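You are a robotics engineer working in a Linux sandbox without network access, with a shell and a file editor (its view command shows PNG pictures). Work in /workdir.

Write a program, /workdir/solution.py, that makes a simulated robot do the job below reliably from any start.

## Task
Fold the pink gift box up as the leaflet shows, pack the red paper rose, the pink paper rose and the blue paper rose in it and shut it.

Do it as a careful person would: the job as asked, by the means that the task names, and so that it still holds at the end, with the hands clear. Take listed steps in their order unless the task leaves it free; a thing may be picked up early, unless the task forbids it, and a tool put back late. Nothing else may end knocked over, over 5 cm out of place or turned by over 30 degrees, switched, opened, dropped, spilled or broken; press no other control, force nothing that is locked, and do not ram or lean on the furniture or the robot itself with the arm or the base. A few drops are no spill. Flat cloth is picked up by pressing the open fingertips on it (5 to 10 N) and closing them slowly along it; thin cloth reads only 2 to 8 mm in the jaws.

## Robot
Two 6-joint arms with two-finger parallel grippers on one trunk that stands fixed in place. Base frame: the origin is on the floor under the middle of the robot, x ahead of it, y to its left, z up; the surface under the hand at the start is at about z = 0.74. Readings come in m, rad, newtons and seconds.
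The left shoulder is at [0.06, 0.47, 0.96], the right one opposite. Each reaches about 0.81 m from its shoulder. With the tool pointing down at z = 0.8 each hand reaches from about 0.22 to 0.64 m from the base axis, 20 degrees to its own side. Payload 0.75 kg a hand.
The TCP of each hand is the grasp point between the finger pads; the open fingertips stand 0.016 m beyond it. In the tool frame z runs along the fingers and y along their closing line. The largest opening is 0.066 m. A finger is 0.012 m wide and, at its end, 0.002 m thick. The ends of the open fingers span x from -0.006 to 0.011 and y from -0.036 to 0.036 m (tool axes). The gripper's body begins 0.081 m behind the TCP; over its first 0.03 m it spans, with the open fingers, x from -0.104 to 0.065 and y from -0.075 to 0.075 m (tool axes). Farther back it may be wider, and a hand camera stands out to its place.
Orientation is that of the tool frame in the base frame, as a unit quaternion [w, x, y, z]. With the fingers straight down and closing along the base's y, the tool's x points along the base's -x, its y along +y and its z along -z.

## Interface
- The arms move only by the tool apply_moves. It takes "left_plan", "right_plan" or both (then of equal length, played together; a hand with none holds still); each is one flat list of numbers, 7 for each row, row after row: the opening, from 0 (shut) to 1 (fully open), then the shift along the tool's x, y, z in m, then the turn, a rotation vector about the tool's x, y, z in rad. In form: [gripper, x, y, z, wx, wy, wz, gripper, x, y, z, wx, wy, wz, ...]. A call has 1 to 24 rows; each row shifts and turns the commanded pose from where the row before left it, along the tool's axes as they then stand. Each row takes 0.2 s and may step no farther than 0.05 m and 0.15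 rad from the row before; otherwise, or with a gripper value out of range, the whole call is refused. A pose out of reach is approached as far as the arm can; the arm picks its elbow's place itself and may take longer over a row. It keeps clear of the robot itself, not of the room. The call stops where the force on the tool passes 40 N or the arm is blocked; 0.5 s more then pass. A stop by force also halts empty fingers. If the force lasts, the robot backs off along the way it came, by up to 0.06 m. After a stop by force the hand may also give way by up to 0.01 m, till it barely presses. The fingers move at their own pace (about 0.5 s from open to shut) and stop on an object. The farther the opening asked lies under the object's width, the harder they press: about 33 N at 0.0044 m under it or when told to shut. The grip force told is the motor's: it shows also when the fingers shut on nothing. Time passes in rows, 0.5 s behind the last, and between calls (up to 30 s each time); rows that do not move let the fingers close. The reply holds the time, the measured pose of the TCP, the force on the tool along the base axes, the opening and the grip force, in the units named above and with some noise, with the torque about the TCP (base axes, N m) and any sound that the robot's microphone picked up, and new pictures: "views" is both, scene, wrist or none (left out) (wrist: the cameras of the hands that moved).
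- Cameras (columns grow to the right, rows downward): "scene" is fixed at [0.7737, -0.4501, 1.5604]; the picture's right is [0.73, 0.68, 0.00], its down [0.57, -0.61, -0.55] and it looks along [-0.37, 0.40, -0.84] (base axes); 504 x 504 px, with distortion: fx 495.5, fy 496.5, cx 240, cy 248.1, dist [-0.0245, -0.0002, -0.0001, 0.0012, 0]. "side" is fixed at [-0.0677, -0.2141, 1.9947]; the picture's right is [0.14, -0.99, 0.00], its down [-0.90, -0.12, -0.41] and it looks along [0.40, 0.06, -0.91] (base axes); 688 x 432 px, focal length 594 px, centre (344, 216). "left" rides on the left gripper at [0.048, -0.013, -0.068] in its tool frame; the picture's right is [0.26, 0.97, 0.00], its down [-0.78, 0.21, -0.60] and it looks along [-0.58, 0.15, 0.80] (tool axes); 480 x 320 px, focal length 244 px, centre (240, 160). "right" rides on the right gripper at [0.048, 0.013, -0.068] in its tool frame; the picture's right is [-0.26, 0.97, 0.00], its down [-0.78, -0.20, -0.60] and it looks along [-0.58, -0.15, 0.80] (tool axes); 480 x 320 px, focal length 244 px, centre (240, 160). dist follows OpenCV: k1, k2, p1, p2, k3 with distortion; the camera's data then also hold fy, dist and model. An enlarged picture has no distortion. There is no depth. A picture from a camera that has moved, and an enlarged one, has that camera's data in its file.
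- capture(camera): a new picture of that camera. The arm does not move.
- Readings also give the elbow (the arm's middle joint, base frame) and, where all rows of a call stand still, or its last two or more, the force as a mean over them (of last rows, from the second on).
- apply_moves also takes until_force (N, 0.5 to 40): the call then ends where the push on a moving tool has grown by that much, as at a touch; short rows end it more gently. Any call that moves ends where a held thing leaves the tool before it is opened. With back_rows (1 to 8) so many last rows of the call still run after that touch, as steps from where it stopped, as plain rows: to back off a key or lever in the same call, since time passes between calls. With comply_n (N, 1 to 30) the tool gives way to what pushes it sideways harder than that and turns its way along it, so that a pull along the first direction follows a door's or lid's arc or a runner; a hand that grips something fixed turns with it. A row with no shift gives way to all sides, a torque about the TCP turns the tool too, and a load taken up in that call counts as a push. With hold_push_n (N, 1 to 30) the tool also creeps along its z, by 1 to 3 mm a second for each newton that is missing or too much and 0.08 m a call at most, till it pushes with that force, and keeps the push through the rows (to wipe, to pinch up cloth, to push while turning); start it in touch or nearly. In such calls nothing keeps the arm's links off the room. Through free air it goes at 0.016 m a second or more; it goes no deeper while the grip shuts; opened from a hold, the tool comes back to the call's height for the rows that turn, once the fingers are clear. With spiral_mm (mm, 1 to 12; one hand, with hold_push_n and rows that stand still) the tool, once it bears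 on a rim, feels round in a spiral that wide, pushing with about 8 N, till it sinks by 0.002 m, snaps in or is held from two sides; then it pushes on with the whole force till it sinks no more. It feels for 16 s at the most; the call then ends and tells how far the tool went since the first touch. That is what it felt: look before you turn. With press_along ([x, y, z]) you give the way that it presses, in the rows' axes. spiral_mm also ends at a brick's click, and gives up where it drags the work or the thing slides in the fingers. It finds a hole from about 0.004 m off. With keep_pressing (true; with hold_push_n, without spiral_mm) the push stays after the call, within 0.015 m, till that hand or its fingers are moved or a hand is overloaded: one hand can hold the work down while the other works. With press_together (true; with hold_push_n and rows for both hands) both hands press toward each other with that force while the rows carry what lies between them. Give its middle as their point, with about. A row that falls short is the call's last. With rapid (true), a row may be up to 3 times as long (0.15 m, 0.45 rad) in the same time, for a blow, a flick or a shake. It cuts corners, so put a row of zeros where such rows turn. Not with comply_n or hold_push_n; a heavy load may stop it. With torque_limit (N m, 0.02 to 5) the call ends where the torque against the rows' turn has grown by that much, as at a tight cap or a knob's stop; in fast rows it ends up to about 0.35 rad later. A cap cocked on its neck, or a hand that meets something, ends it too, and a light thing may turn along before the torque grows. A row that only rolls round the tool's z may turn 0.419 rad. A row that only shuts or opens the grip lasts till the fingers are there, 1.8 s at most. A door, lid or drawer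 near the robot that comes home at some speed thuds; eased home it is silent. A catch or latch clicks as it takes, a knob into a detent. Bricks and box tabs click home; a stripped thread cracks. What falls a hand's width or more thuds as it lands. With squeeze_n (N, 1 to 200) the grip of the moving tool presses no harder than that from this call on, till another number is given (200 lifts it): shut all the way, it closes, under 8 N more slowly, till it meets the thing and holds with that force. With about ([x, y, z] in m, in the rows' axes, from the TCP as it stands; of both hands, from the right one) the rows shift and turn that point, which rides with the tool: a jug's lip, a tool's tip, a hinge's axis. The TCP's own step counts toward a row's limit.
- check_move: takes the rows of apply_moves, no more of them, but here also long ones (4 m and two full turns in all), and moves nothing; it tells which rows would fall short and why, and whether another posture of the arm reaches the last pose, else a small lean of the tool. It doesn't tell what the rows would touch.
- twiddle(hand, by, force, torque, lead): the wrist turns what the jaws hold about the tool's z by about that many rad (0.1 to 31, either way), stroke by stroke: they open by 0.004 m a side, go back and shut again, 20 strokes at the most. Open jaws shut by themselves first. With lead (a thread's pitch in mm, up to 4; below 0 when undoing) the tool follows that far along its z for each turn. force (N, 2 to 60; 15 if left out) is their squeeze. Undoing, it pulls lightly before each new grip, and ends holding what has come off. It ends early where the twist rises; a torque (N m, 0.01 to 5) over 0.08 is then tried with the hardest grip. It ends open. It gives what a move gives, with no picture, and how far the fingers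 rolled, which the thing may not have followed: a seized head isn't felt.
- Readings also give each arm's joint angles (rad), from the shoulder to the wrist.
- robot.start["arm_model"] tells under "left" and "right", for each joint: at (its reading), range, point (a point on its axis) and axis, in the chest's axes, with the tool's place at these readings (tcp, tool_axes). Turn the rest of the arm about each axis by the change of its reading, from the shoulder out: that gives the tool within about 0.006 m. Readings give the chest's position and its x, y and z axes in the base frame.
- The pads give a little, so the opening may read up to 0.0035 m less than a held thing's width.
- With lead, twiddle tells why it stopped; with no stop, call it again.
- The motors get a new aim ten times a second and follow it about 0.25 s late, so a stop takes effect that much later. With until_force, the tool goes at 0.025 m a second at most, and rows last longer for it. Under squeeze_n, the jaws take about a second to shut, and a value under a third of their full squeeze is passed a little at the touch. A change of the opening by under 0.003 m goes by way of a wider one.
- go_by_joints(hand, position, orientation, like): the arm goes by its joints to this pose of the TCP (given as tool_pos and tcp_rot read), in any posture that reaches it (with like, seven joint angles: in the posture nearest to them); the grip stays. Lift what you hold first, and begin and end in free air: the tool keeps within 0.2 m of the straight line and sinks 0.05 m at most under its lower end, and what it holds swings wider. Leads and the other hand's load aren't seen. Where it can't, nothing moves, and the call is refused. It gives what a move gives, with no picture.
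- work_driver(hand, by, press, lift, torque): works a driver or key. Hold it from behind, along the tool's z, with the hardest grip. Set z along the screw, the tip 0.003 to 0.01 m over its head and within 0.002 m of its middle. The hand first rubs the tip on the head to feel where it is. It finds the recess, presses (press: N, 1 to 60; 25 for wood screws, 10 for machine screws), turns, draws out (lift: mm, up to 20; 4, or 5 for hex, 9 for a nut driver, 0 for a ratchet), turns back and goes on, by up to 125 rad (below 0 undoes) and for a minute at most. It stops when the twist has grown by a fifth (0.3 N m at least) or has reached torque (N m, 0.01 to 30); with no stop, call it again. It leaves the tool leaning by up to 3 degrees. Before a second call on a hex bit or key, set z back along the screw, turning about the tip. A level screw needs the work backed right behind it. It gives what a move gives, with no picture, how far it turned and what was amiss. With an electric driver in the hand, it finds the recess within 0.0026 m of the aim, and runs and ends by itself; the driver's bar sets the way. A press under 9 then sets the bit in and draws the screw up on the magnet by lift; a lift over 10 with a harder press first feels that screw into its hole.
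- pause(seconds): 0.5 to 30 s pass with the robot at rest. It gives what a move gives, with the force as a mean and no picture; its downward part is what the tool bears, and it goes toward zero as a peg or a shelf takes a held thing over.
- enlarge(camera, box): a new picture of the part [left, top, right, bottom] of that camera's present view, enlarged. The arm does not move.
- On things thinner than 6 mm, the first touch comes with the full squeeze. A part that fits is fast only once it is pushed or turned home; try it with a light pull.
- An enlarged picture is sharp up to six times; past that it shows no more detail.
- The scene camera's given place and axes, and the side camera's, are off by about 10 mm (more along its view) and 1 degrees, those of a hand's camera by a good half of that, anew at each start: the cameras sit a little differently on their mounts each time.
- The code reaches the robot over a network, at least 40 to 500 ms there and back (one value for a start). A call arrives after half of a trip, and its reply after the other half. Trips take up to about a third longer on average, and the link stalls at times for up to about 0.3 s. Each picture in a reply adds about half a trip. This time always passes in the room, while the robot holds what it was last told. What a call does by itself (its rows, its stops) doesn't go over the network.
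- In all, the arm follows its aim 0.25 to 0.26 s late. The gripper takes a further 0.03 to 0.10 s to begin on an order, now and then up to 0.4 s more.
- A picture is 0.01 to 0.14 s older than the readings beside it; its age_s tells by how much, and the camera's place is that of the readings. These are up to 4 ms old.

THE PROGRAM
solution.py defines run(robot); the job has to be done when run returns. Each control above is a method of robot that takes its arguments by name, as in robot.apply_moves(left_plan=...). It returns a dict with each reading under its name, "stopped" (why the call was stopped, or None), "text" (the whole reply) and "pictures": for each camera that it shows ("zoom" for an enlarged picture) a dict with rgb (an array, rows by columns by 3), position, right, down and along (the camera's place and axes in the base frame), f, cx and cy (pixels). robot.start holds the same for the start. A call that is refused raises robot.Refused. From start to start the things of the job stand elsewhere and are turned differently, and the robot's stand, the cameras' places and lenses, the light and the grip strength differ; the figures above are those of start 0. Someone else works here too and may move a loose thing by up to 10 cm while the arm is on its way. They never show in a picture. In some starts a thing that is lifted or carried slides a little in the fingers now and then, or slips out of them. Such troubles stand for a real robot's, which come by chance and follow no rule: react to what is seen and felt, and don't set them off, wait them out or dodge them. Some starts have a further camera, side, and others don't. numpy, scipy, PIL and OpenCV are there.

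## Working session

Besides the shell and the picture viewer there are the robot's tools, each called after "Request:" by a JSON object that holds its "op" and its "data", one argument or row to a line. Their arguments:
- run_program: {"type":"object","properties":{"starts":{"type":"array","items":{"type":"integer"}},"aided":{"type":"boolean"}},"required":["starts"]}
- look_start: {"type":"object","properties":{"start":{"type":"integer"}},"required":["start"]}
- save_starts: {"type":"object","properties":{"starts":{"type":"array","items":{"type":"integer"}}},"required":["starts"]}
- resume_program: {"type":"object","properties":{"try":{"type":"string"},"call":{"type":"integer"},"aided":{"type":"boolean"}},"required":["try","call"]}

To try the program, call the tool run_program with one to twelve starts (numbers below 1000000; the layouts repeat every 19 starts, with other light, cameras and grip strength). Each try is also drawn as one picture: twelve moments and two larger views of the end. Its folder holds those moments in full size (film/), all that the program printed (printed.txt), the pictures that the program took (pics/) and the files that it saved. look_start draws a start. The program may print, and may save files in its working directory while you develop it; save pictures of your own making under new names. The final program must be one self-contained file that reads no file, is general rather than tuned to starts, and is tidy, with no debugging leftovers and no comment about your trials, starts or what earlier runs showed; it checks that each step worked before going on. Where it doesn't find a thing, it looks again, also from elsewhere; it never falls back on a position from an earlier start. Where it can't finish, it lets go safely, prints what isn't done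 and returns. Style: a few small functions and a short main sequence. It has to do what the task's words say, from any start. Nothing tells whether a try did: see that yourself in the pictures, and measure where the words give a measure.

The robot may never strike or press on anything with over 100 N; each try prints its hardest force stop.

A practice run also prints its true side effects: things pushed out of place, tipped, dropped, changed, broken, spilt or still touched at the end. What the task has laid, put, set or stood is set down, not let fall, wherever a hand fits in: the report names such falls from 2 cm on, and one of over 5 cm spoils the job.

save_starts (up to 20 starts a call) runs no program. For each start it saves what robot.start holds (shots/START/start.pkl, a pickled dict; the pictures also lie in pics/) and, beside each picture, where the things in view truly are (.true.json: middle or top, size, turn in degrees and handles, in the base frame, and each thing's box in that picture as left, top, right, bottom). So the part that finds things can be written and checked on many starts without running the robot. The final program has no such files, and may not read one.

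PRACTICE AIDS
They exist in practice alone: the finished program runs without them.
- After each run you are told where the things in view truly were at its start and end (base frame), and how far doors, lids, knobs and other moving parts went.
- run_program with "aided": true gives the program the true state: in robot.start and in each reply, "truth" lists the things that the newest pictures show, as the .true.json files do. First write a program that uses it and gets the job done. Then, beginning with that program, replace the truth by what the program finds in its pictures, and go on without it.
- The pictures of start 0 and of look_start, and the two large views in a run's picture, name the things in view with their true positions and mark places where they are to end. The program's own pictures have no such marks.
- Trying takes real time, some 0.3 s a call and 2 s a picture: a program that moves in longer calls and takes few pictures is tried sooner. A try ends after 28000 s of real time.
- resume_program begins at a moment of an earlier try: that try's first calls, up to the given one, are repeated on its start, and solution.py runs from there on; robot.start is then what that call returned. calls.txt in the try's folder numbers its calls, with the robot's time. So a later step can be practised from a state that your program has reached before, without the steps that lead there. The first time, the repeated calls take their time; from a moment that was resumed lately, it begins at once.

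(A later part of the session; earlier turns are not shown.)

```bash
cd /workdir && cat dev/moves.py dev/main.py
```

```text
# ---------------------------------------------------------------- moving and holding the box

# where the box lies for the several steps: there both hands reach what they must
SIDES_PLACE, FRONT_PLACE, WINGS_PLACE, LID_PLACE = (0.368, -0.085, 0), (0.333, -0.053, 0), (0.375, -0.03, 0), (0.305, -0.05, 0)


def drag(rig, box, target):
    """Slides the box over the table with the shut fingers on its base and lid. It takes both hands to turn it."""
    def at(hand, place, height=CARD, push=NO_PUSH):
        spot = carry(planar(*place), [0, spots[hand] * MM, 0])
        return hand_pose(planar(*spot[:2]), (0, 0, height), (0, 20 * HANDS[hand]), 90 * HANDS[hand]), 0, push

    def pulling(hand, place):
        way = gap(at(hand, box.place)[0], at(hand, target)[0])[:2]
        return at(hand, place, push=pressing(14, (5.7 + 0.8 * HANDS[hand]) * way / max(0.008, np.linalg.norm(way))))
    spots = {"right": -165, "left": 25}
    if at("right", box.place)[0][0, 3] < 0.255 or any(rig.arms["left"].ease(at("left", box.place, height)[0]) < 1 for height in (-15, 90)):
        spots, target = {"right": 0}, np.r_[target[:2], box.place[2]]
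    for hand in spots:
        rig.hop(hand, at(hand, box.place, 55)[0], 0.08, grip=0)
        rig.fly(hand, at(hand, box.place, 9)[0])
        rig.move({hand: [at(hand, box.place), at(hand, box.place, push=pressing(14))]})
    end = target + np.clip((target - box.place) * [0.15, 0.15, 0.5], -0.15, 0.15)      # the fingers creep on the card
    rig.move({hand: [pulling(hand, box.place), pulling(hand, end)] for hand in spots}, step=0.012)
    rig.move({hand: [at(hand, end, push=pressing(force)) for force in (9, 3)] + [at(hand, end, 6), at(hand, end, 75)] for hand in spots})
    box.place = np.array(target)


def hold(rig, hand, box, point, lean, height=CARD, push=pressing(20)):
    """Presses the box on the table with the shut fingers, leaning toward the hand's own side."""
    def at(lift):
        return hand_pose(box.pose, (*point, height + 0.5 + lift), (0, HANDS[hand] * lean), HANDS[hand] * 90)
    rig.hop(hand, at(25 if height > CARD else 47), 0.09, grip=0)
    rig.fly(hand, at(6))
    rig.move({hand: [(at(0), 0, NO_PUSH), (at(0), 0, push)]})


def let_go(rig, hand):
    pose = rig.arms[hand].goal
    rig.go(hand, lifted(pose, 0.004), lifted(pose, 0.08))


# ---------------------------------------------------------------- raising a flat panel
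# One fingertip presses the card down behind the crease. The other pinches the panel's edge, lifts it as the hand
# rolls, and then bends it far over as the fingers close, because the crease springs back by two fifths.

SEATED = -3.6, -4.4, -2.8       # rolls at which the outer fingertip stands on the table, tried in turn


def straddle(hinge, spin, back, roll, opening, force=0, lift=0, pinch=0):
    """The inner fingertip stands on the card, back mm behind the hinge; the hand is rolled inward about it."""
    inner = np.array([-back, 0, CARD + lift])
    pose = hand_pose(hinge, inner + about(1, -roll)[:, 0] * (opening / 2 + 1.4), (-roll, 0), spin)
    down = np.array([0, 0, -force])
    return pose, np.clip((opening - pinch) / 66, 0, 1), np.r_[down, np.cross(carry(hinge, inner * MM) - pose[:3, 3], down)]


def panel_edge(depth, back, angle):
    """The panel's outer corner, seen from the inner fingertip."""
    return [back, -CARD / 2] + depth * heading(angle) + CARD / 2 * heading(angle - 90)


def carrying_roll(depth, back, start, angle):
    """Roll that keeps the edge, met at the angle start, at the same place on the outer finger."""
    x, z = panel_edge(depth, back, start)
    up = z + x * np.radians(2.3)
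    x, z = panel_edge(depth, back, angle)
    return np.degrees(np.arctan2(z, x) - np.arcsin(up / np.hypot(x, z)))


def touching_opening(depth, back, angle, roll):
    """Opening at which the outer finger touches the panel."""
    a, r = np.radians([angle, roll])
    by_edge = panel_edge(depth, back, angle) @ (heading(roll) - 0.08 * heading(roll + 90))
    by_tip = (back * np.sin(a) + CARD / 2 * (1 + np.cos(a))) / np.sin(a - r) if angle - roll > 80 else 0
    return max(by_edge, by_tip) - 1.4


def fold_steps(depth, back, start, top, most_roll):
    """Panel angles and hand rolls of a pass: the edge is first carried on the outer finger, then it slides along it."""
    roll, steps = 0, []
    for angle in np.linspace(start, top, int((top - start) / 3) + 2)[1:]:
        if angle - roll < 65:
            roll = carrying_roll(depth, back, start, angle)
            if roll > most_roll + 1:
                break
        else:
            x, z = panel_edge(min(0.72 * depth, back - 9), back, angle)
            roll = min(most_roll, roll + 1.8, np.degrees(np.arctan2(z, x)) if angle > 120 else 90)
            x, z = panel_edge(depth, back, angle)
            if x + (z - 2) * np.tan(np.radians(roll + 4)) < 1.5:
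                break
        steps.append((angle, roll))
    return steps[::-2][::-1]


def fold_pass(rig, hand, hinge, spin, depth, start, top, most_roll, lifts):
    """Bends a panel of this depth from the angle start toward top, as far as one grip takes it."""
    arm, press, flat = rig.arms[hand], 27, start < 8
    reach = back = min(46, 63 - depth * heading(start) @ [1, -0.05])
    seated = SEATED[lifts % len(SEATED)] if flat else -1.1
    pinch = [5, 3.3, 2.7, 2] if flat else [3.5, 2.5, 1.5, 0] if start < 24 else [1.5, 1.5, 1, 0]

    def stance(*numbers, **more):
        return straddle(hinge, spin, back, *numbers, **more)

    def bend(steps):
        """Follows the steps and tells by how much farther than reckoned the edge was felt."""
        rig.follow(hand, [stance(roll, touching_opening(depth, reach, angle, roll), press - np.interp(angle, [100, 130], [0, 6]),
                                 pinch=np.interp(angle - roll, [15, 25, 35, 50], pinch)) for angle, roll in steps])
        return (arm.opening / MM + arm.squeeze / 20 - touching_opening(depth, reach, *steps[-1])) / heading(steps[-1][1])[0]
    rig.hop(hand, stance(seated, 66, lift=50)[0], grip=1)
    rig.fly(hand, stance(seated, 66, lift=7)[0])
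    rig.move({hand: [stance(seated, 66, lift=1), stance(seated, 66, press)]})
    press -= np.clip(arm.load[2] - 27, 0, 8)
    if start == 0 and arm.load[2] > 15:       # the touch tells the card's true height
        inner = min(carry(inverse(hinge) @ arm.pose, np.outer([1, -1], [0, arm.opening / 2, 0])), key=lambda tip: tip[0])
        arm.correct(arm.errors - np.eye(18)[11] * np.clip(inner[2] / MM - CARD, -3, 3) * MM)
    for roll in (seated, seated, (seated - 1.4) / 2, -1.2) if flat else [seated] * (2 if start < 24 else 1):
        reach += bend([(start, roll)]) * (start < 24)
    for part in filter(len, np.split(fold_steps(depth, reach, start, top, most_roll), [2, 8] if flat else [])):
        reach += bend(part)
        angle, roll = part[-1]
        if flat and arm.squeeze < 2:
            break
    else:
        for _ in range(5 if start > 24 and top > 145 else 0):
            if arm.pose[2, 3] > arm.goal[2, 3] + 0.0025:
                rig.wait(2)
        rig.wait(3 if flat else 5)
    opening = arm.opening / MM
    rig.follow(hand, [stance(roll, wider, 14) for wider in np.linspace(opening, 66, int((66 - opening) / 10) + 2)])
    rig.follow(hand, [stance(roll, 66, lift=4), stance(roll, 66, lift=30), stance(0, 66, lift=50)])


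# ---------------------------------------------------------------- the ears and the front

def fold_ear(rig, hand, box, side, end, start):
    """Pinches the ear at a corner (given by the signs of its X and Y) and swings it far round."""
    def at(angle, height=24):
        x, y = [71.5, 73.3] + 36 * heading(90 + angle)
        return hand_pose(box.pose, (side * x, end * y, height), (0, 0), side * end * (max(angle, -3) - 90))
    rig.hop(hand, at(start, 65), grip=0.6)
    rig.fly(hand, at(start))
    if start < -3:
        rig.go(hand, at(-3), grip=0.3, step=0.008)
        start = -3
    rig.go(hand, at(start), grip=0.01)
    rig.go(hand, *map(at, np.linspace(start, 150, 11)[1:]), swing=0.14)
    rig.wait(5)
    rig.go(hand, *map(at, np.linspace(150, 88, 4)[1:]), swing=0.14)
    rig.go(hand, at(88), grip=0.35)
    rig.go(hand, at(88, 75))


def wall_point(angles, along, out=CARD / 2):
    """(Y, Z) on the inner wall, this far from its crease; the angles are those of front wall, wall top and inner wall."""
    wall, top, inner = np.cumsum(angles)
    return [76.5, CARD / 2] + 43.2 * heading(wall) + 6.7 * heading(top) + along * heading(inner) + out * heading(inner - 90)


def front_stance(box, tip, lean, opening, finger=0, aside=0, force=0):
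    """The tip of the finger toward the lid (-1) or away from it (1), or their middle (0), is at (Y, Z)."""
    middle = tip - finger * opening / 2 * heading(-lean)
    return hand_pose(box.pose, (38 * aside, *middle), (10 * aside, lean)), np.clip(opening / 66, 0, 1), pressing(force)


def raise_front(rig, box):
    """Scoops up the inner wall, pinches it, bends its crease and swings the front wall up by it."""
    bent = box.angles["wall top"] + box.angles["inner wall"]

    def scoop(bend, off=0):
        tip = wall_point((0, 3, bend - 3), 40.5) - np.interp(bend, [20, 70], [9, 15]) * heading(67) + [off, 0]
        return front_stance(box, tip, 20, 26, 1, -0.6)

    def pinched(wall, lean, opening=0, force=0):
        return front_stance(box, wall_point((wall, 3, 87 - lean - wall), 25, 0), lean, opening, 0, -0.6, force)
    rig.hop("left", lifted(scoop(bent, 8)[0], 0.04), grip=0.4)
    rig.fly("left", scoop(bent, 8)[0])
    rig.move({"left": [scoop(bend) for bend in np.linspace(bent, 68, 6)]})
    rig.move({"left": [pinched(0, 20, 3), pinched(0, 20)]}, step=0.005)
    rig.follow("left", [pinched(0, lean, force=14) for lean in (15, 5, -5, -15, -22)])
    rig.wait(4)
    rig.follow("left", [pinched(wall, -10) for wall in range(0, 81, 10)])
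    rig.wait(4)
    rig.follow("left", [pinched(wall, -10) for wall in (70, 60, 50)] + [pinched(48, -10, 30)])
    rig.go("left", lifted(rig.arms["left"].goal, 0.05))


def closing(box, opening, height, force=0):
    """One finger stands outside the upright front wall, the other inside the inner wall."""
    return front_stance(box, np.array([78 - max(0, 9 - opening) / 2, height]), 3, opening, 1, 1, force)


def roll_front(rig, box):
    """Pushes the front wall upright and rolls the inner wall in over the ears. Tells whether the two lie together."""
    def pushing(angles, off=0):
        """The inner finger pushes the inner wall."""
        lean = np.interp(angles[0], [45, 90], [9, 22])
        return front_stance(box, wall_point(angles, 28, CARD) + [off, 0], lean, 48, -1, 1)

    def shoving(y, height, lean=22, opening=66):
        """The outer finger pushes the front wall."""
        return front_stance(box, np.array([y, height]), lean, opening, 1, 1)

    def rolling(slope):
        top, lean = np.interp(slope, [175, 240], [20, 50]), np.interp(slope, [185, 230], [20, 4])
        tip = wall_point((91, top, slope - 91 - top), 29, 3)
        outer = 78 if curled else np.interp(slope, [170, 195], [90, 78])
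        return front_stance(box, tip, lean, (outer - tip[0]) / heading(lean)[0], -1, 1)

    angles = np.array([box.angles[name] for name in FRONT])
    curled = angles[1:].sum() > 76
    if curled:
        path = [shoving(121, 24), shoving(78, 24), shoving(78, 38, 26), shoving(78, 38, 26, 46)]
    else:
        path = [pushing(angles, 12)] + [pushing(np.maximum(angles, least)) for least in ((55, 10, 48), (72, 13, 54), (90, 17, 58))]
    start, grip, _ = path[0]
    rig.hop("left", lifted(start, 0.045), 0.11, grip=grip)
    rig.fly("left", start)
    rig.move({"left": path[1:]}, step=0.012)
    rig.follow("left", [rolling(slope) for slope in (175, 180, 185, 190, 195, 205, 215, 225, 232) if slope > 75 + angles[1:].sum()], step=0.012)
    rig.follow("left", [closing(box, *stage) for stage in ((24, 22), (22, 19), (18, 17), (12, 16), (6, 15))])
    return rig.arms["left"].opening < 0.024


def lock_front(rig, box):
    """The left hand pinches the two walls together. The right presses their top, ever farther in, until the tabs click home."""
    def at(y, height, force=0):
        return hand_pose(box.pose, (-49, y, height), (-11, -15), -90), 0, pressing(force)
    right, clicks, y = rig.arms["right"], rig.clicks, 71.5
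    rig.go("right", hand_pose(box.pose, (0, -30, 70), (0, -30), -90), at(-10, 70)[0])
    rig.fly("right", at(y, 70)[0])
    for count in range(7):
        rig.follow("left", [closing(box, 0, 14, 4)])
        rig.wait(2 if count else 4)
        rig.follow("left", [closing(box, 7.7, 17, 4)])
        rig.fly("right", at(y, 55)[0])
        rig.move({"right": [at(y, 47)]})
        for force in (18, 24, 29, 34, 38):
            rig.move({"right": [at(y, 45, force)], "left": [closing(box, 7.7, 16, min(force / 2 - 2, 14))]})
            missed = right.pose[2, 3] < TABLE_Z + 0.037
            if not missed:
                rig.wait(2)
            if missed or rig.clicks > clicks + 1 or right.load[2] > 30:
                break
        rig.wait(0.5 if missed else 3)
        rig.move({"right": [at(y, 48), at(y, 62)]})
        if rig.clicks > clicks + 1:
            break
        y += 3 if missed else -1.7
    rig.move({"right": [at(y, 70), at(-40, 80)]})


def release_front(rig, box):
    clear = frame(origin=box.pose[:3, 1] * 0.008) @ rig.arms["left"].pose
    rig.go("left", clear, grip=1)
    rig.wait(1.5)
    rig.go("left", lifted(clear, 0.07))


# ---------------------------------------------------------------- the lid

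def lid_point(wall, lid, along, out=CARD / 2):
    """(Y, Z) on the lid, this far from its crease; the angles are those of the back wall and the lid."""
    return ([76.5, CARD / 2] + 43.5 * heading(wall) + along * heading(wall + lid) + out * heading(wall + lid - 90)) * [-1, 1]


def lift_lid(rig, box):
    """Pinches the flap and swings lid and back wall up as one. A light pull keeps the crease between them straight."""
    flap, start = box.angles["flap"], np.maximum(0, [box.angles[name] for name in LID])

    def pinching(wall, lid=0, pull=0, opening=0):
        lean = min(wall + lid + flap - 88, 24)
        grip = lid_point(wall, lid, 142.7 + pull, 0) + 21 * heading(92 - lean)
        return hand_pose(box.pose, (0, *grip), (0, lean)), opening / 66, NO_PUSH
    first = pinching(*start)[0]
    rig.hop("right", first @ frame(origin=(0, 0, -0.03)), first[2, 3] - TABLE_Z + 0.05, grip=0.33)
    rig.fly("right", first)
    rig.move({"right": [pinching(*start)]})
    rig.follow("right", [pinching(start[0] + (72 - start[0]) * share, start[1] * max(0, 1 - 3 * share), 7 * min(1, 3 * share))
                         for share in np.linspace(0, 1, 14)[1:]])
    rig.wait(5)
    rig.follow("right", [pinching(62, pull=3), pinching(52), pinching(44), pinching(42, opening=30)])
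    rig.go("right", rig.arms["right"].goal @ frame(origin=(0, 0, -0.04)))


def pushing_lid(box, wall, lid, overlap, off=0):
    """The shut fingers push from behind; their tips reach this far down from the lid's far end."""
    slope = wall + lid
    lean = np.interp(slope, [25, 90], [-48, -35])
    tip = lid_point(wall, lid, 142.7, CARD + off) + overlap * heading(-max(slope, 111 + lean))
    return hand_pose(box.pose, (0, *tip), (0, lean)), 0, NO_PUSH


def push_lid(rig, box, end):
    """Pushes the back wall upright and the lid to the angle end. The fingers slide up the lid, so that the wall yields first."""
    wall, lid = box.angles["back wall"], box.angles["lid"]
    first, bent = pushing_lid(box, wall, lid, 32)[0], 1.3 * lid + 8
    rig.hop("right", frame(origin=-box.pose[:3, 1] * 0.025) @ first, first[2, 3] - TABLE_Z + 0.09, grip=0)
    path = [pushing_lid(box, wall + (90 - wall) * share, lid + (bent - lid) * min(1, 3 * share), 32 - 14 * share)
            for share in np.linspace(0, 1, int((90 - wall) / 7) + 2)]
    rig.follow("right", path + [pushing_lid(box, 90, angle, 18) for angle in np.linspace(bent, max(end, bent), 8)[1:]])
    if np.linalg.norm(gap(rig.arms["right"].pose, pushing_lid(box, 90, max(end, bent), 18)[0])[:3]) > 0.022:
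        raise Failed("the lid is stuck")


def tuck_flap(rig, box):
    """The left hand cradles the lid's edge between its fingers, bends the flap in and lowers the lid; the right backs the wall."""
    def cradling(slope, flap, opening, off=(0, 0)):
        face = lid_point(90, slope - 90, 142.7, 0) + 20 * heading(180 - slope - flap) + CARD / 2 * heading(270 - slope - flap)
        return hand_pose(box.pose, (0, *face + (opening / 2 + 0.7) * heading(138) + off), (0, 42)), opening / 66, NO_PUSH

    def backing(off=0):
        return hand_pose(box.pose, (0, -79.2 - off, 37), (0, -35)), 0, NO_PUSH

    def shutting(slope, lean, off=0, force=0):
        middle = lid_point(90, slope - 90, 130, CARD / 2 + off) + 12.7 * heading(-lean)
        return hand_pose(box.pose, (0, *middle), (0, lean)), 24 / 66, pressing(force)
    flap, pose = box.angles["flap"], rig.arms["left"].goal
    rig.go("left", lifted(pose, 0.004), frame(origin=box.pose[:3, 1] * 0.05) @ lifted(pose, 0.02))
    rig.fly("left", cradling(150, flap, 31, (60, 20))[0], cradling(150, flap, 31, (10, 22))[0], grip=31 / 66)
    rig.move({"left": [cradling(150, flap, 31), cradling(155, flap, 31)]}, step=0.01)
    rig.go("right", lifted(rig.arms["right"].goal, 0.02), lifted(backing(15)[0], 0.06))
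    rig.fly("right", backing(12)[0])
    leads = {hand: np.zeros(3) for hand in HANDS}
    for stage in ((155, flap, 31), (156, 85, 31), (158, 108, 31), (160, 108, 24), (165, 108, 24), (170, 106, 24)):
        rig.insist({"left": cradling(*stage), "right": backing()}, leads)
    rig.move({"left": [shutting(170, 42), shutting(171, 25), shutting(173, 8)], "right": [backing()] * 3}, step=0.008)
    rig.move({"left": [shutting(181, 0), shutting(181, 0, force=4)]}, step=0.006)
    rig.wait(5)
    rig.move({"left": [shutting(180, 0, 2), shutting(180, 0, 50)]})
    rig.move({"right": [backing(5), backing(30)]}, step=0.01)
    rig.go("right", lifted(backing(30)[0], 0.08))


# ---------------------------------------------------------------- the job

def release(rig):
    """Both hands let go, draw back and clear the work."""
    for hand, arm in rig.arms.items():
        with suppress(Failed, rig.robot.Refused):
            if not arm.parked:
                rig.go(hand, arm.pose, grip=min(1, arm.grip + 0.3))
                rig.go(hand, at_least(arm.pose @ frame(origin=(0, 0, -0.06)), 0.08))
    for hand in HANDS:
        with suppress(Failed, rig.robot.Refused):
            rig.park(hand)


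def attempt(rig, step, *arguments, box=None):
    """Does a step. After a mishap the hands let go, the box is looked at anew and the step is taken up again."""
    for count in range(3):
        try:
            if count and box:
                observe(rig, box, "right", (0, -40), distance=360)
            return step(rig, *arguments)
        except (Failed, rig.robot.Refused) as mishap:
            reason = mishap
            release(rig)
    raise Failed(reason)


def plan(room, box):
    """The steps in the leaflet's order: what each is for, its function and its arguments."""
    return [
        ("clear the roses off the work place", clear_roses, room, box),
        ("lay the blank out", lay_out, box),
        *((f"raise the {name}", raise_panel, box, name, SIDES_PLACE) for name in WALLS),
        *((f"fold the {end} ears", fold_ears, box, end) for end in ("back", "front")),
        ("fold and lock the front", fold_front, box),
        *((f"raise the {name}", raise_panel, box, name, WINGS_PLACE) for name in ("far wing", "near wing", "flap")),
        ("raise the back wall", raise_back_wall, box),
        ("pack the roses", pack_roses, room, box),
        ("shut the lid", shut_lid, box),
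    ]


def run(robot):
    rig = Rig(robot)
    steps = [("everything",)]
    try:
        box, views = attempt(rig, find_blank)
        steps = plan(attempt(rig, survey, views), box)
        while steps:
            attempt(rig, *steps[0][1:], box=box)
            steps.pop(0)
        print("The box is folded, packed and shut.")
    except Failed as reason:
        print(f"Stopped because {reason}. Not done: {', '.join(step[0] for step in steps)}.")
    release(rig)
```

```bash
cd /workdir && cat dev/dbg.py dev/full.py; cat ed.py
```

```text
import pickle, time, os
np.set_printoptions(precision=1,suppress=True,linewidth=200)
LOG=open('log.txt','w')
def log(*a): print(*a,file=LOG,flush=True)
TRUE={'far side':'left side','near side':'right side','far front ear':'left front ear','near front ear':'right front ear','far back ear':'left back ear','near back ear':'right back ear','far wing':'left lid wing','near wing':'right lid wing','flap':'lid flap'}
SHORT={'far side':'Fs','near side':'Ns','far front ear':'FF','near front ear':'NF','far back ear':'FB','near back ear':'NB','front wall':'fw','wall top':'wt','inner wall':'iw','back wall':'bw','lid':'lid','far wing':'Fw','near wing':'Nw','flap':'fl'}
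TEXTS=set(); TEXT=open('texts.txt','w')
class Spy:
    """wraps the robot, keeps the truth"""
    def __init__(s,robot):
        s._r=robot; s.Refused=robot.Refused; s.start=robot.start; s.truth={}; s.others={}; s.roses=[]; s.n=0; s.fresh=set(); s.clock=0; s.eat(robot.start)
    def eat(s,r):
        s.clock=r.get('clock',s.clock)
        roses=[t['centre'] for t in r.get('truth',[]) if t['name']=='paper rose']
        if roses: s.roses=roses
        for t in r.get('truth',[]):
            k=t['name'].replace('pink gift box','').strip(); s.truth[k]=t; s.fresh.add(k)
        for t in r.get('truth',[]):
            if t['name'] in ('glue applicator','fringed pompom','dotted tin lid'):
                p=np.r_[np.array(t['centre'][:2])*1e3,t.get('yaw',0)]; o=s.others.setdefault(t['name'],p)
                if np.abs(p-o).max()>1.5: log('   call',s.n,'MOVED',t['name'],p-o); s.others[t['name']]=p
        if 'click' in r['text'] or 'thud' in r['text']: log('   call',s.n,'SOUND',[l for l in r['text'].split('\n') if 'sound' in l or 'click' in l or 'thud' in l])
        if r['stopped'] and 'left the tool' not in r['stopped']: log('   call',s.n,'STOPPED',re.sub(r'.the readings.*measured one','',r['stopped'])[:300])
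        extra=[l for l in r['text'].split('\n') if not re.match(r'(left|right|clock|chest|stopped|heard|picture|truth)',l) and l.strip() and re.sub(r'[-\d.]+','',l)[:40] not in TEXTS]
        for l in extra: TEXTS.add(re.sub(r'[-\d.]+','',l)[:40]); print(s.n,l[:400],file=TEXT,flush=True)
        if 'out of reach' in r['text']: log('   call',s.n,[l[:150] for l in r['text'].split('\n') if 'out of reach' in l])
        return r
    def __getattr__(s,n):
        def f(**k):
            try: r=getattr(s._r,n)(**k)
            except s.Refused as e: s.n+=1; log('   call',s.n,'REFUSED',str(e)[:200]); raise
            s.n+=1; return s.eat(r)
        return f
    def now(s,n): return s.truth.get(TRUE.get(n,n),{}).get('now',np.nan)
    def angles(s):
        return ' '.join(f"{v}={s.now(k):.0f}" for k,v in SHORT.items() if abs(s.now(k))>1.5)
    def place(s):
        t=s.truth.get('',dict(centre=[np.nan]*3,yaw=np.nan)); return np.array([t['centre'][0],t['centre'][1],np.radians((t['yaw']%360)-180)])
MEM={}; SNAPS=open('snaps.pkl','wb'); VIEWS=open('looks.pkl','wb'); U=np.array([1e3,1e3,57.3])
def mark(rig,name):
    log(f'== [{rig.robot.n}] {rig.robot.clock:.0f}s',name,'|',rig.robot.angles(),rig.robot.place()*U)
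    MEM['stage']=name; pickle.dump(dict(arms={h:a.__dict__ for h,a in rig.arms.items()},extra={k:vars(v) if isinstance(v,(Box,Room)) else v for k,v in MEM.items()},n=rig.robot.n,truth=rig.robot.truth),SNAPS); SNAPS.flush()
def begin(robot): return Rig(Spy(robot))
def restore(robot,blob):
    import base64
    d=pickle.loads(base64.b64decode(blob)); rig=Rig.__new__(Rig); rig.robot=Spy(robot); rig.robot.n=d['n']; rig.reply=robot.start; rig.arms={}; rig.clicks=0
    rig.robot.truth={**d.get('truth',{}),**rig.robot.truth}
    for h,a in d['arms'].items(): rig.arms[h]=Arm.__new__(Arm); rig.arms[h].parked=False; rig.arms[h].__dict__.update(a)
    for k,c in (('box',Box),('room',Room)):
        if k in d['extra']: MEM[k]=c.__new__(c); vars(MEM[k]).update(d['extra'][k])
    MEM['stage']=d['extra']['stage']
    return rig,MEM.get('box'),MEM.get('room')
VERB=open('verb.txt','w')
def state(rig,tag,*hands):
    s=''; box=MEM['box'].pose
    for h in hands:
        a=rig.arms[h]; p=carry(inverse(box),a.pose[:3,3])*1e3; g=gap(a.goal,a.pose)
        s+=f" {h[0]}:{p} m{np.round(g[:3]@box[:3,:3]*1e3)} F{np.round(a.load[:3]@box[:3,:3])} op{a.opening*1e3:.1f},{a.squeeze:.0f}N"
    print(f'[{rig.robot.n}]',tag,s,'|',' '.join(f'{SHORT[k]}={rig.robot.now(k):.0f}' for k in SHORT if abs(rig.robot.now(k)-SEEN.get(k,0))>=1 and not SEEN.update({k:rig.robot.now(k)})),np.round(rig.robot.place()*U),file=VERB,flush=True)
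SEEN={}
def wrap(owner,name):
    def deco(f):
        old=owner[name] if isinstance(owner,dict) else getattr(owner,name)
        new=lambda *a,**k: f(old,*a,**k)
        if isinstance(owner,dict): owner[name]=new
        else: setattr(owner,name,new)
    return deco
G=globals(); LAST={}
@wrap(Rig,'look')
def _(old,rig,hand,*a,**k):
    v=old(rig,hand,*a,**k); LAST['look']=LAST.get('look',-1)+1
    pickle.dump(dict(picture=v.picture,pose=v.pose,hand=hand,joints=v.joints,opening=v.opening,n=rig.robot.n,box=rig.robot.place(),roses=rig.robot.roses,guess='box' in MEM and (MEM['box'].place,dict(MEM['box'].angles)),
        angles={k:rig.robot.now(k) for k in SHORT}),VIEWS); VIEWS.flush()
    return v
@wrap(Match,'misfit')
def _(old,m):
    LAST['misfit']=r=old(m); return r
@wrap(G,'observe')
def _(old,rig,box,hand,point,loose=(),*a,**k):
    n=LAST.get('look',-1); rig.robot.fresh=set()
    try: v=old(rig,box,hand,point,loose,*a,**k)
    except Failed: log('   observe FAILED',LAST['misfit']); raise
    if '' not in rig.robot.fresh: rig.wait(.5)
    log(f'[{rig.robot.n}] see#{LAST["look"]}{"*"*(LAST["look"]-n-1)} {hand[0]} mf{LAST["misfit"]*1e3:.1f} at',np.round(box.place*U),'err',(box.place-rig.robot.place())*U,' '.join(f'{SHORT[k]}={box.angles[k]:.0f}/{rig.robot.now(k):.0f}' for k in SHORT if k in loose or abs(box.angles[k]-rig.robot.now(k))>12))
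    return v
@wrap(G,'least_squares')
def _(old,*a,**k):
    LAST['fit']=r=old(*a,**k); return r
@wrap(G,'measure_camera')
def _(old,*a):
    r=old(*a); LAST['good']=LAST.get('good','')+'01'[r is not None]; return r
@wrap(G,'fit_arms')
def _(old,rig,box,views):
    LAST['good']=''; p=box.place; r=old(rig,box,views); f=LAST['fit'].fun
    log(f'[{rig.robot.n}] calib',r,LAST['good'],f'std {f.std():.2f} max {abs(f).max():.1f} seed err',(p-rig.robot.place())*U,'err',(box.place-rig.robot.place())*U); return r
def rose_errors(rig,roses):
    return ' '.join(f"{c}{np.round(p*1e3)}e{min([np.linalg.norm(p-t[:2]) for t in rig.robot.roses]+[9])*1e3:.0f}" for c,p in roses.items())
@wrap(G,'sight_rose')
def _(old,rig,room,colour):
    n=LAST.get('look',-1); old(rig,room,colour); log(f'[{rig.robot.n}] sight{"*"*(LAST["look"]-n-1)}',rose_errors(rig,{colour:room.roses[colour]}))
@wrap(G,'carry_rose')
def _(old,rig,hand,room,box,colour,start,end,*a):
    old(rig,hand,room,box,colour,start,end,*a); r=np.allclose(room.roses[colour],end[:2,3])
    log(f'[{rig.robot.n}] carry',hand[0],colour,r,np.round(start[:2,3]*1e3),np.round(end[:2,3]*1e3),f'lean {np.degrees(np.arccos(-start[2,2])):.0f}'); return r
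@wrap(G,'fold_pass')
def _(old,rig,hand,hinge,spin,depth,start,top,most,lifts):
    if start<8: print('variant',lifts%3,file=VERB)
    old(rig,hand,hinge,spin,depth,start,top,most,lifts)
def traced(name):
    @wrap(G,name)
    def _(old,rig,*a,**k):
        print(f'>[{rig.robot.n}] {name}',[round(float(x)) for x in a if isinstance(x,(int,float))],file=VERB)
        LAST['in']=name; r=old(rig,*a,**k); LAST['in']=''; return r
VERBOSE=()
for n_ in 'drag hold fold_pass fold_ear raise_front roll_front lock_front release_front lift_lid push_lid tuck_flap carry_rose'.split(): traced(n_)
@wrap(Rig,'move')
def _(old,rig,paths,*a,**k):
    r=old(rig,paths,*a,**k)
    if LAST.get('in'): LAST['h']=list(paths); state(rig,'',*paths)
    return r
@wrap(Rig,'anchor')
def _(old,rig,hand):
    old(rig,hand); print(f'[{rig.robot.n}] anchor',hand,file=VERB)
@wrap(Rig,'wait')
def _(old,rig,t):
    old(rig,t)
    if LAST.get('in'): state(rig,'w',*LAST['h'])
@wrap(G,'release')
def _(old,rig):
    import sys,traceback
    e=sys.exc_info()[1]
    if e: log(f'[{rig.robot.n}] EXC',repr(e),[(f.name,f.lineno) for f in traceback.extract_tb(e.__traceback__) if f.name not in '_ <lambda> play'.split()])
    LAST['in']=''; old(rig)
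def play(robot,last=None,first=None):
    import traceback
    rig=restore(robot,BLOB)[0] if 'BLOB' in G else begin(robot); first=first or MEM.get('stage','clear'); on=False; M=MEM
    try:
        if 'box' not in M:
            M['box'],views=attempt(rig,find_blank); M['room']=attempt(rig,survey,views); log(rose_errors(rig,M['room'].roses))
        for name,*step in plan(M['room'],M['box']):
            on|=first in name
            if on: mark(rig,name); attempt(rig,*step,box=M['box'])
            if last and last in name: break
        release(rig); mark(rig,'DONE')
    except Exception as e:
        release(rig); mark(rig,'FAILED')
def run(robot): play(robot)
def run(robot): play(robot)
def sub(f,a,b,n=1):
    f='/workdir/'+(f if '.' in f else f'dev/{f}.py'); s=open(f).read(); assert s.count(a)>=1,(f,a); open(f,'w').write(s.replace(a,b) if n==0 else s.replace(a,b,n))
def cut(f,a,b,new):
    """replace from a up to (not including) b"""
    f='/workdir/'+(f if '.' in f else f'dev/{f}.py'); s=open(f).read(); i=s.index(a); j=s.index(b,i+1) if b else len(s); open(f,'w').write(s[:i]+new+s[j:])
```

```bash
cd /workdir && cat dev/vision.py dev/box.py
```

```text
# ---------------------------------------------------------------- pictures

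def disc(size):
    return cv2.getStructuringElement(cv2.MORPH_ELLIPSE, (size, size))


def thick(mask, size):
    """The parts of a mask that are at least this wide."""
    return cv2.morphologyEx(np.uint8(mask), cv2.MORPH_OPEN, disc(size))


def balanced(rgb):
    """The picture without its camera's colour cast: the table, the yellowest of its pale parts, gets its usual colour."""
    pixels = rgb[::4, ::4].reshape(-1, 3).astype(float)
    red, green, blue = pixels.T
    pixels = pixels[(red > 0.4 * np.percentile(red, 90)) & (green > 0.62 * red) & (blue > 0.34 * red)]
    yellow = (pixels[:, 1] - pixels[:, 2]) / pixels.sum(axis=1)
    return np.float32(rgb * [193.0, 165, 124] / np.median(pixels[yellow > np.percentile(yellow, 92) - 0.03], axis=0))


class View:
    """A picture from a hand's camera."""

    def __init__(self, picture, arm):
        self.picture, self.arm, self.joints, self.opening = picture, arm, arm.joints, arm.opening
        self.rgb = balanced(picture["rgb"])
        self.given = camera_frame(picture)
        self.place()
        red, green, blue = np.moveaxis(cv2.GaussianBlur(self.rgb, (0, 0), 0.5), 2, 0)
        total = red + green + blue + 30
        self.pink, self.warm = (red + blue - 2 * green) / total, (red - blue) / total
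        self.brightness, self.redness = np.maximum(red, np.maximum(green, blue)), red + blue - 2 * green
        self.sort_pixels()

    def sort_pixels(self):
        """Marks the table, the card, and where it is known which of the two shows."""
        lit = self.brightness > 75
        self.table = lit & (self.warm > 0.08) & (self.warm < 0.32) & (self.pink < 0.02) & (self.pink > -0.12)
        card = lit & (self.pink > 0.05) & (self.pink < 0.27) & (self.warm > -0.04) & (self.warm < 0.2)
        _, patches, sizes, _ = cv2.connectedComponentsWithStats(thick(card, 5))
        other = cv2.dilate(thick(~self.table & ~card, 7) | (sizes[patches, cv2.CC_STAT_AREA] < 900), disc(7))
        _, parts = cv2.connectedComponents(1 - other)
        on_table = np.bincount(parts.ravel(), thick(self.table, 5).ravel()) > 100
        self.known = np.float32(on_table[parts] & (other == 0))
        low, high = (np.median(np.r_[self.pink[mask & (self.known > 0)], usual]) for mask, usual in ((self.table, -0.03), (card, 0.12)))
        self.card = np.float32(np.clip((self.pink - low) / (high - low) * 1.2 - 0.1, 0, 1)) * self.known
        self.small = {}

    def shrunk(self, shrink):
        if shrink not in self.small:
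            size = tuple(np.array(self.card.shape[::-1]) // shrink)
            self.small[shrink] = [cv2.resize(image, size, interpolation=cv2.INTER_AREA) for image in (self.card, self.known)]
        return self.small[shrink]

    def place(self, errors=None):
        """Sets the hand camera's true pose from what is known of its arm's errors."""
        errors = self.arm.errors if errors is None else errors
        self.pose = self.arm.correction(self.joints, errors) @ self.given @ twist(errors[12:])
        return self.pose

    def misses(self, points, found, normals, pose=None):
        return ((self.project(points, pose) - found) * normals).sum(axis=1)

    def project(self, points, pose=None):
        local = carry(inverse(self.pose if pose is None else pose), points)
        flat = local[..., :2] / np.maximum(local[..., 2:], 1e-3)
        lens = self.picture
        if "dist" in lens:
            k1, k2, p1, p2 = lens["dist"][:4]
            x, y = np.clip(flat[..., 0], -1.5, 1.5), np.clip(flat[..., 1], -1.5, 1.5)
            r2 = x * x + y * y
            flat = flat * (1 + k1 * r2 + k2 * r2 * r2)[..., None] + np.stack(
                [2 * p1 * x * y + p2 * (r2 + 2 * x * x), p1 * (r2 + 2 * y * y) + 2 * p2 * x * y], -1)
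        return flat * [lens["f"], lens.get("fy", lens["f"])] + [lens["cx"] - 0.5, lens["cy"] - 0.5]

    def normals(self, points, along, inside, pose=None):
        """Pixels of points on edges, and the edges' outward normals in the picture."""
        pixels = self.project(points, pose)
        tangent = unit(self.project(points + along * 1e-4, pose) - pixels)
        normal = np.c_[tangent[:, 1], -tangent[:, 0]]
        side = np.sign(((pixels - self.project(inside, pose)) * normal).sum(axis=1))
        return pixels, normal * side[:, None]


def sample(image, pixels, outside=np.nan, order=1):
    return map_coordinates(image, [pixels[..., 1], pixels[..., 0]], order=order, cval=outside)


def find_steps(image, pixels, normals, reach, blocked=None):
    """Where the image falls most steeply along each normal, and by how much."""
    offsets = np.arange(-reach - 2, reach + 2.01, 0.5)
    line = pixels[:, None] + normals[:, None] * offsets[None, :, None]
    values = sample(image, line)
    fall = np.nan_to_num(values[:, :-6] - values[:, 6:])
    if blocked is not None:
        fall *= sample(blocked, line[:, 3:-3], 1, 0) == 0
    index, best = np.arange(len(pixels)), fall[:, 1:-1].argmax(axis=1) + 1
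    before, peak, after = (fall[index, best + k] for k in (-1, 0, 1))
    fine = 0.5 * np.clip(0.5 * (before - after) / (before - 2 * peak + after - 1e-6), -1, 1)
    return pixels + normals * (offsets[3:-3][best] + fine)[:, None], peak * (np.minimum(before, after) > 0)


# ---------------------------------------------------------------- the box
# Its frame: origin under the middle of the base, Y toward the front wall, X toward the "far" side. Lengths in mm.

def mirrored(half):
    return half + [(-x, y) for x, y in half[::-1]]


# name: (parent, middle of its crease, direction away from the crease in degrees, outline on the flat blank)
PANELS = {
    "base": (None, (0, 0), 0, mirrored([(71.5, 76.5), (71.5, -76.5)])),
    "front wall": ("base", (0, 76.5), 90, mirrored([(72.7, 119.7), (72.7, 76.5)])),
    "wall top": ("front wall", (0, 119.7), 90, mirrored([(69, 126.4), (69, 119.7)])),
    "inner wall": ("wall top", (0, 126.4), 90,
                   mirrored([(22, 166.9), (23.3, 169.6), (55, 169.6), (56.6, 166.9), (66, 166.9), (69, 126.4)])),
    "back wall": ("base", (0, -76.5), -90, mirrored([(72, -76.5), (72, -120)])),
    "lid": ("back wall", (0, -120), -90, mirrored([(68, -120), (68, -262.7)])),
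    "flap": ("lid", (0, -262.7), -90, mirrored([(62, -262.7), (50.5, -296.9)])),
}
SIDES = {"far": 1, "near": -1}
for side, sign in SIDES.items():
    for name, parent, (x, y), outward, outline in (
            ("side", "base", (71.5, 0), 90 - 90 * sign, [(71.5, 73.3), (114.7, 73.3), (114.7, -73.3), (71.5, -73.3)]),
            ("front ear", side + " side", (93, 73.3), 90, [(74.7, 73.3), (74.7, 128.6), (102.7, 128.6), (112.6, 108.7), (112.6, 73.3)]),
            ("back ear", side + " side", (93, -73.3), -90, [(75, -73.3), (75, -123.3), (102.6, -123.3), (112.8, -103.5), (112.8, -73.3)]),
            ("wing", "lid", (68, -203), 90 - 90 * sign,
             [(68, -126), (74, -127.2), (84.3, -134.7), (94, -147.2), (102.4, -164.6), (102.4, -242.3), (68, -255.5)])):
        PANELS[f"{side} {name}"] = parent, (sign * x, y), outward, [(sign * x, y) for x, y in outline]
CARD = 2.5
WALLS, FRONT, LID = ("far side", "near side"), ("front wall", "wall top", "inner wall"), ("back wall", "lid")
EARS = tuple(name for name in PANELS if name.endswith("ear"))


def panel_frames(angles):
    """For each panel, the frame that takes it from the flat blank to its place (m)."""
    frames = {None: np.eye(4)}
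    for name, (parent, point, outward, _) in PANELS.items():
        axis = np.r_[heading(outward - 90), 0]
        frames[name] = frames[parent] @ pivot(np.r_[point, CARD / 2] * MM, axis * np.radians(angles[name]))
    return np.array([frames[name] for name in PANELS])


class Blank:
    """The card's faces and cut edges, to draw them as a camera would see them."""

    def __init__(self):
        outlines = [np.array(panel[3], float) for panel in PANELS.values()]
        self.map = np.full((600, 240), -1, np.int16)
        for index, outline in enumerate(outlines):
            cv2.fillPoly(self.map, [np.int32(8 * (outline + [120, 300]))], index, shift=3)
        self.faces = [(index, np.c_[outline, np.full(len(outline), z)] * MM)
                      for index, outline in enumerate(outlines) for z in (0, CARD)]
        cuts = []
        for index, outline in enumerate(outlines):
            for start, end in zip(outline, np.roll(outline, -1, 0)):
                out = unit(end - start)[::-1] * [1, -1] * np.sign(cv2.contourArea(np.float32(outline), True))
                stops = np.linspace(start, end, int(np.linalg.norm(end - start) / 10) + 2)
                cuts += [(index, np.array([[*a, 0], [*b, 0], [*b, CARD], [*a, CARD]]) * MM, [*out, 0])
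                         for a, b in zip(stops, stops[1:]) if self.panel_at(((a + b) / 2 + 1.2 * out) * MM) < 0]
        self.owners, self.cuts, self.normals = map(np.array, zip(*cuts))

    def panel_at(self, points):
        column, row = np.moveaxis(np.clip(np.rint(points[..., :2] / MM) + [120, 300], 0, [239, 599]).astype(int), -1, 0)
        return self.map[row, column]

    def placed_cuts(self, frames):
        return self.cuts @ frames[self.owners, :3, :3].transpose(0, 2, 1) + frames[self.owners, None, :3, 3]

    def cuts_in_sight(self, frames, eye):
        middles = self.placed_cuts(frames).mean(axis=1)
        seen = np.einsum("nij,nj,ni->n", frames[self.owners, :3, :3], self.normals, eye - middles) > 0
        for index, panel in enumerate(frames):
            start, ends = (carry(inverse(panel), points) - [0, 0, CARD / 2 * MM] for points in (eye, middles))
            share = start[2] / (start[2] - ends[:, 2] + 1e-9)
            seen &= ~((0 < share) & (share < 0.985) & (self.panel_at(start + share[:, None] * (ends - start)) == index))
        return seen

    def draw(self, view, camera, frames, shrink, cuts=None):
        """1 where the camera sees the card's pink faces. The camera's pose is in the box's frame."""
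        fine = 3 if shrink == 1 else 4
        height, width = np.array(view.card.shape) // shrink
        canvas = np.zeros((height * fine, width * fine), np.uint8)

        def pixels(points):
            return np.int32(np.clip((view.project(points, camera) + 0.5) * fine / shrink - 0.5, -9000, 9000) * 16)
        corners = pixels(np.concatenate([carry(frames[index], face) for index, face in self.faces]))
        for face in np.split(corners, np.cumsum([len(face) for _, face in self.faces])[:-1]):
            cv2.fillPoly(canvas, [face], 200, shift=4)
        for cut in pixels(self.placed_cuts(frames)[cuts]) if cuts is not None else ():
            cv2.fillConvexPoly(canvas, cut, 50, shift=4)
        return cv2.resize(canvas, (width, height), interpolation=cv2.INTER_AREA).astype(np.float32) / 200


BLANK = Blank()


class Match:
    """Compares a view with drawings of the box. The numbers are its place, the camera's error and the loose angles."""

    def __init__(self, view, place, angles, loose=(), play=(0.004, 0.0015)):
        self.view, self.angles, self.loose = view, angles, loose
        self.start = np.r_[place, np.zeros(6), [angles[name] for name in loose]]
        self.x = self.start.copy()
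        self.spread = np.r_[0.1, 0.1, 1, np.repeat(play, 3), np.full(len(loose), 20)]
        levers = [{"back wall": 190, "lid": 140, "front wall": 70}.get(name, 40) for name in loose]
        self.steps = 0.5 * np.r_[MM, MM, 1 / 150, np.full(3, 1 / 250), MM, MM, 2 * MM, np.degrees(1) / np.array(levers)]

    def found(self, x=None):
        return {**self.angles, **dict(zip(self.loose, (self.x if x is None else x)[9:]))}

    def scene(self, x):
        return inverse(planar(*x[:3])) @ self.view.pose @ twist(x[3:9]), panel_frames(self.found(x))

    def cuts(self, x, shrink):
        camera, frames = self.scene(x)
        return BLANK.cuts_in_sight(frames, camera[:3, 3]) if shrink <= 2 else None

    def misses(self, x, shrink, cuts):
        card, known = self.view.shrunk(shrink)
        drawn = BLANK.draw(self.view, *self.scene(x), shrink, cuts)
        return cv2.GaussianBlur(drawn * known - card, (0, 0), 1.1).ravel() * shrink

    def cost(self, x, shrink):
        return np.sum(self.misses(x, shrink, self.cuts(x, shrink)) ** 2) + np.sum(((x - self.start) / self.spread) ** 2)

    def refine(self, shrink, count=None):
        """Gauss-Newton steps on the first count numbers."""
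        steps = np.diag(self.steps * shrink)[:count]
        for _ in range(8):
            cuts = self.cuts(self.x, shrink)
            slope = np.array([self.misses(self.x + step, shrink, cuts) - self.misses(self.x - step, shrink, cuts) for step in steps]) / 2
            weights = steps / self.spread
            self.information = slope @ slope.T
            change = np.linalg.solve(self.information + weights @ weights.T,
                                     slope @ self.misses(self.x, shrink, cuts) + weights @ ((self.x - self.start) / self.spread))
            self.x = min((self.x - size * change @ steps for size in (0, 0.5, 1, 2, 4)), key=lambda x: self.cost(x, shrink))
            if np.abs(change).max() < 0.3:
                break

    def scan(self, shrink):
        """Tries every angle for each loose panel."""
        for index in range(9, len(self.x)):
            trials = [self.x + np.eye(len(self.x))[index] * (angle - self.x[index])
                      for angle in np.r_[self.x[index], np.arange(-50 if "ear" in self.loose[index - 9] else -10, 130, 5 * shrink * self.steps[index])]]
            self.x = min(trials, key=lambda x: self.cost(x, shrink))

    def search(self):
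        """Tries places all over the table and keeps the best."""
        places = product(np.arange(0.22, 0.56, 0.04), np.arange(-0.34, 0.1, 0.04), np.radians(np.arange(-180, 180, 18)))
        results = []
        for self.x in sorted((np.r_[place, self.start[3:]] for place in places), key=lambda x: self.cost(x, 16))[:6]:
            self.refine(16, 3)
            self.refine(8, 3)
            results.append(self.x)
        self.x = min(results, key=lambda x: self.cost(x, 8))
        return self

    def solve(self, finest=1):
        for shrink in (16, 8):
            self.refine(shrink, 3)
        for shrink in (4, 2):
            self.scan(shrink)
            self.refine(shrink)
        if finest == 1:
            self.refine(1)
        return self

    def misfit(self):
        """The share of the card in view, on and near the drawing, that the drawing does not explain."""
        cuts = self.cuts(self.x, 2)
        near = cv2.dilate(BLANK.draw(self.view, *self.scene(self.x), 2, cuts), disc(31)).ravel() > 0.5
        wrong = near & (np.abs(self.misses(self.x, 2, cuts)) > 0.8)
        return (wrong.sum() + 1) / (self.view.shrunk(2)[0].ravel()[near].sum() + 1)


class Box:
    """What is known of the box: its place on the table (x, y, turn) and the angles of its creases."""

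    def __init__(self, place):
        self.place, self.angles = place, dict.fromkeys(PANELS, 0.0)

    @property
    def pose(self):
        return planar(*self.place)

    def points(self, place=None, raised=()):
        """Points all over the card, as it is or as it would be at another place with these panels raised."""
        flat = np.argwhere(BLANK.map[::8, ::8] >= 0)[:, ::-1] * 8 - [120, 300]
        frames = panel_frames({**self.angles, **dict.fromkeys(raised, 90)})[BLANK.panel_at(flat * MM)]
        points = np.einsum("nij,nj->ni", frames[:, :3, :2], flat * MM) + frames[:, :3, 3]
        return carry(self.pose if place is None else planar(*place), points)
```

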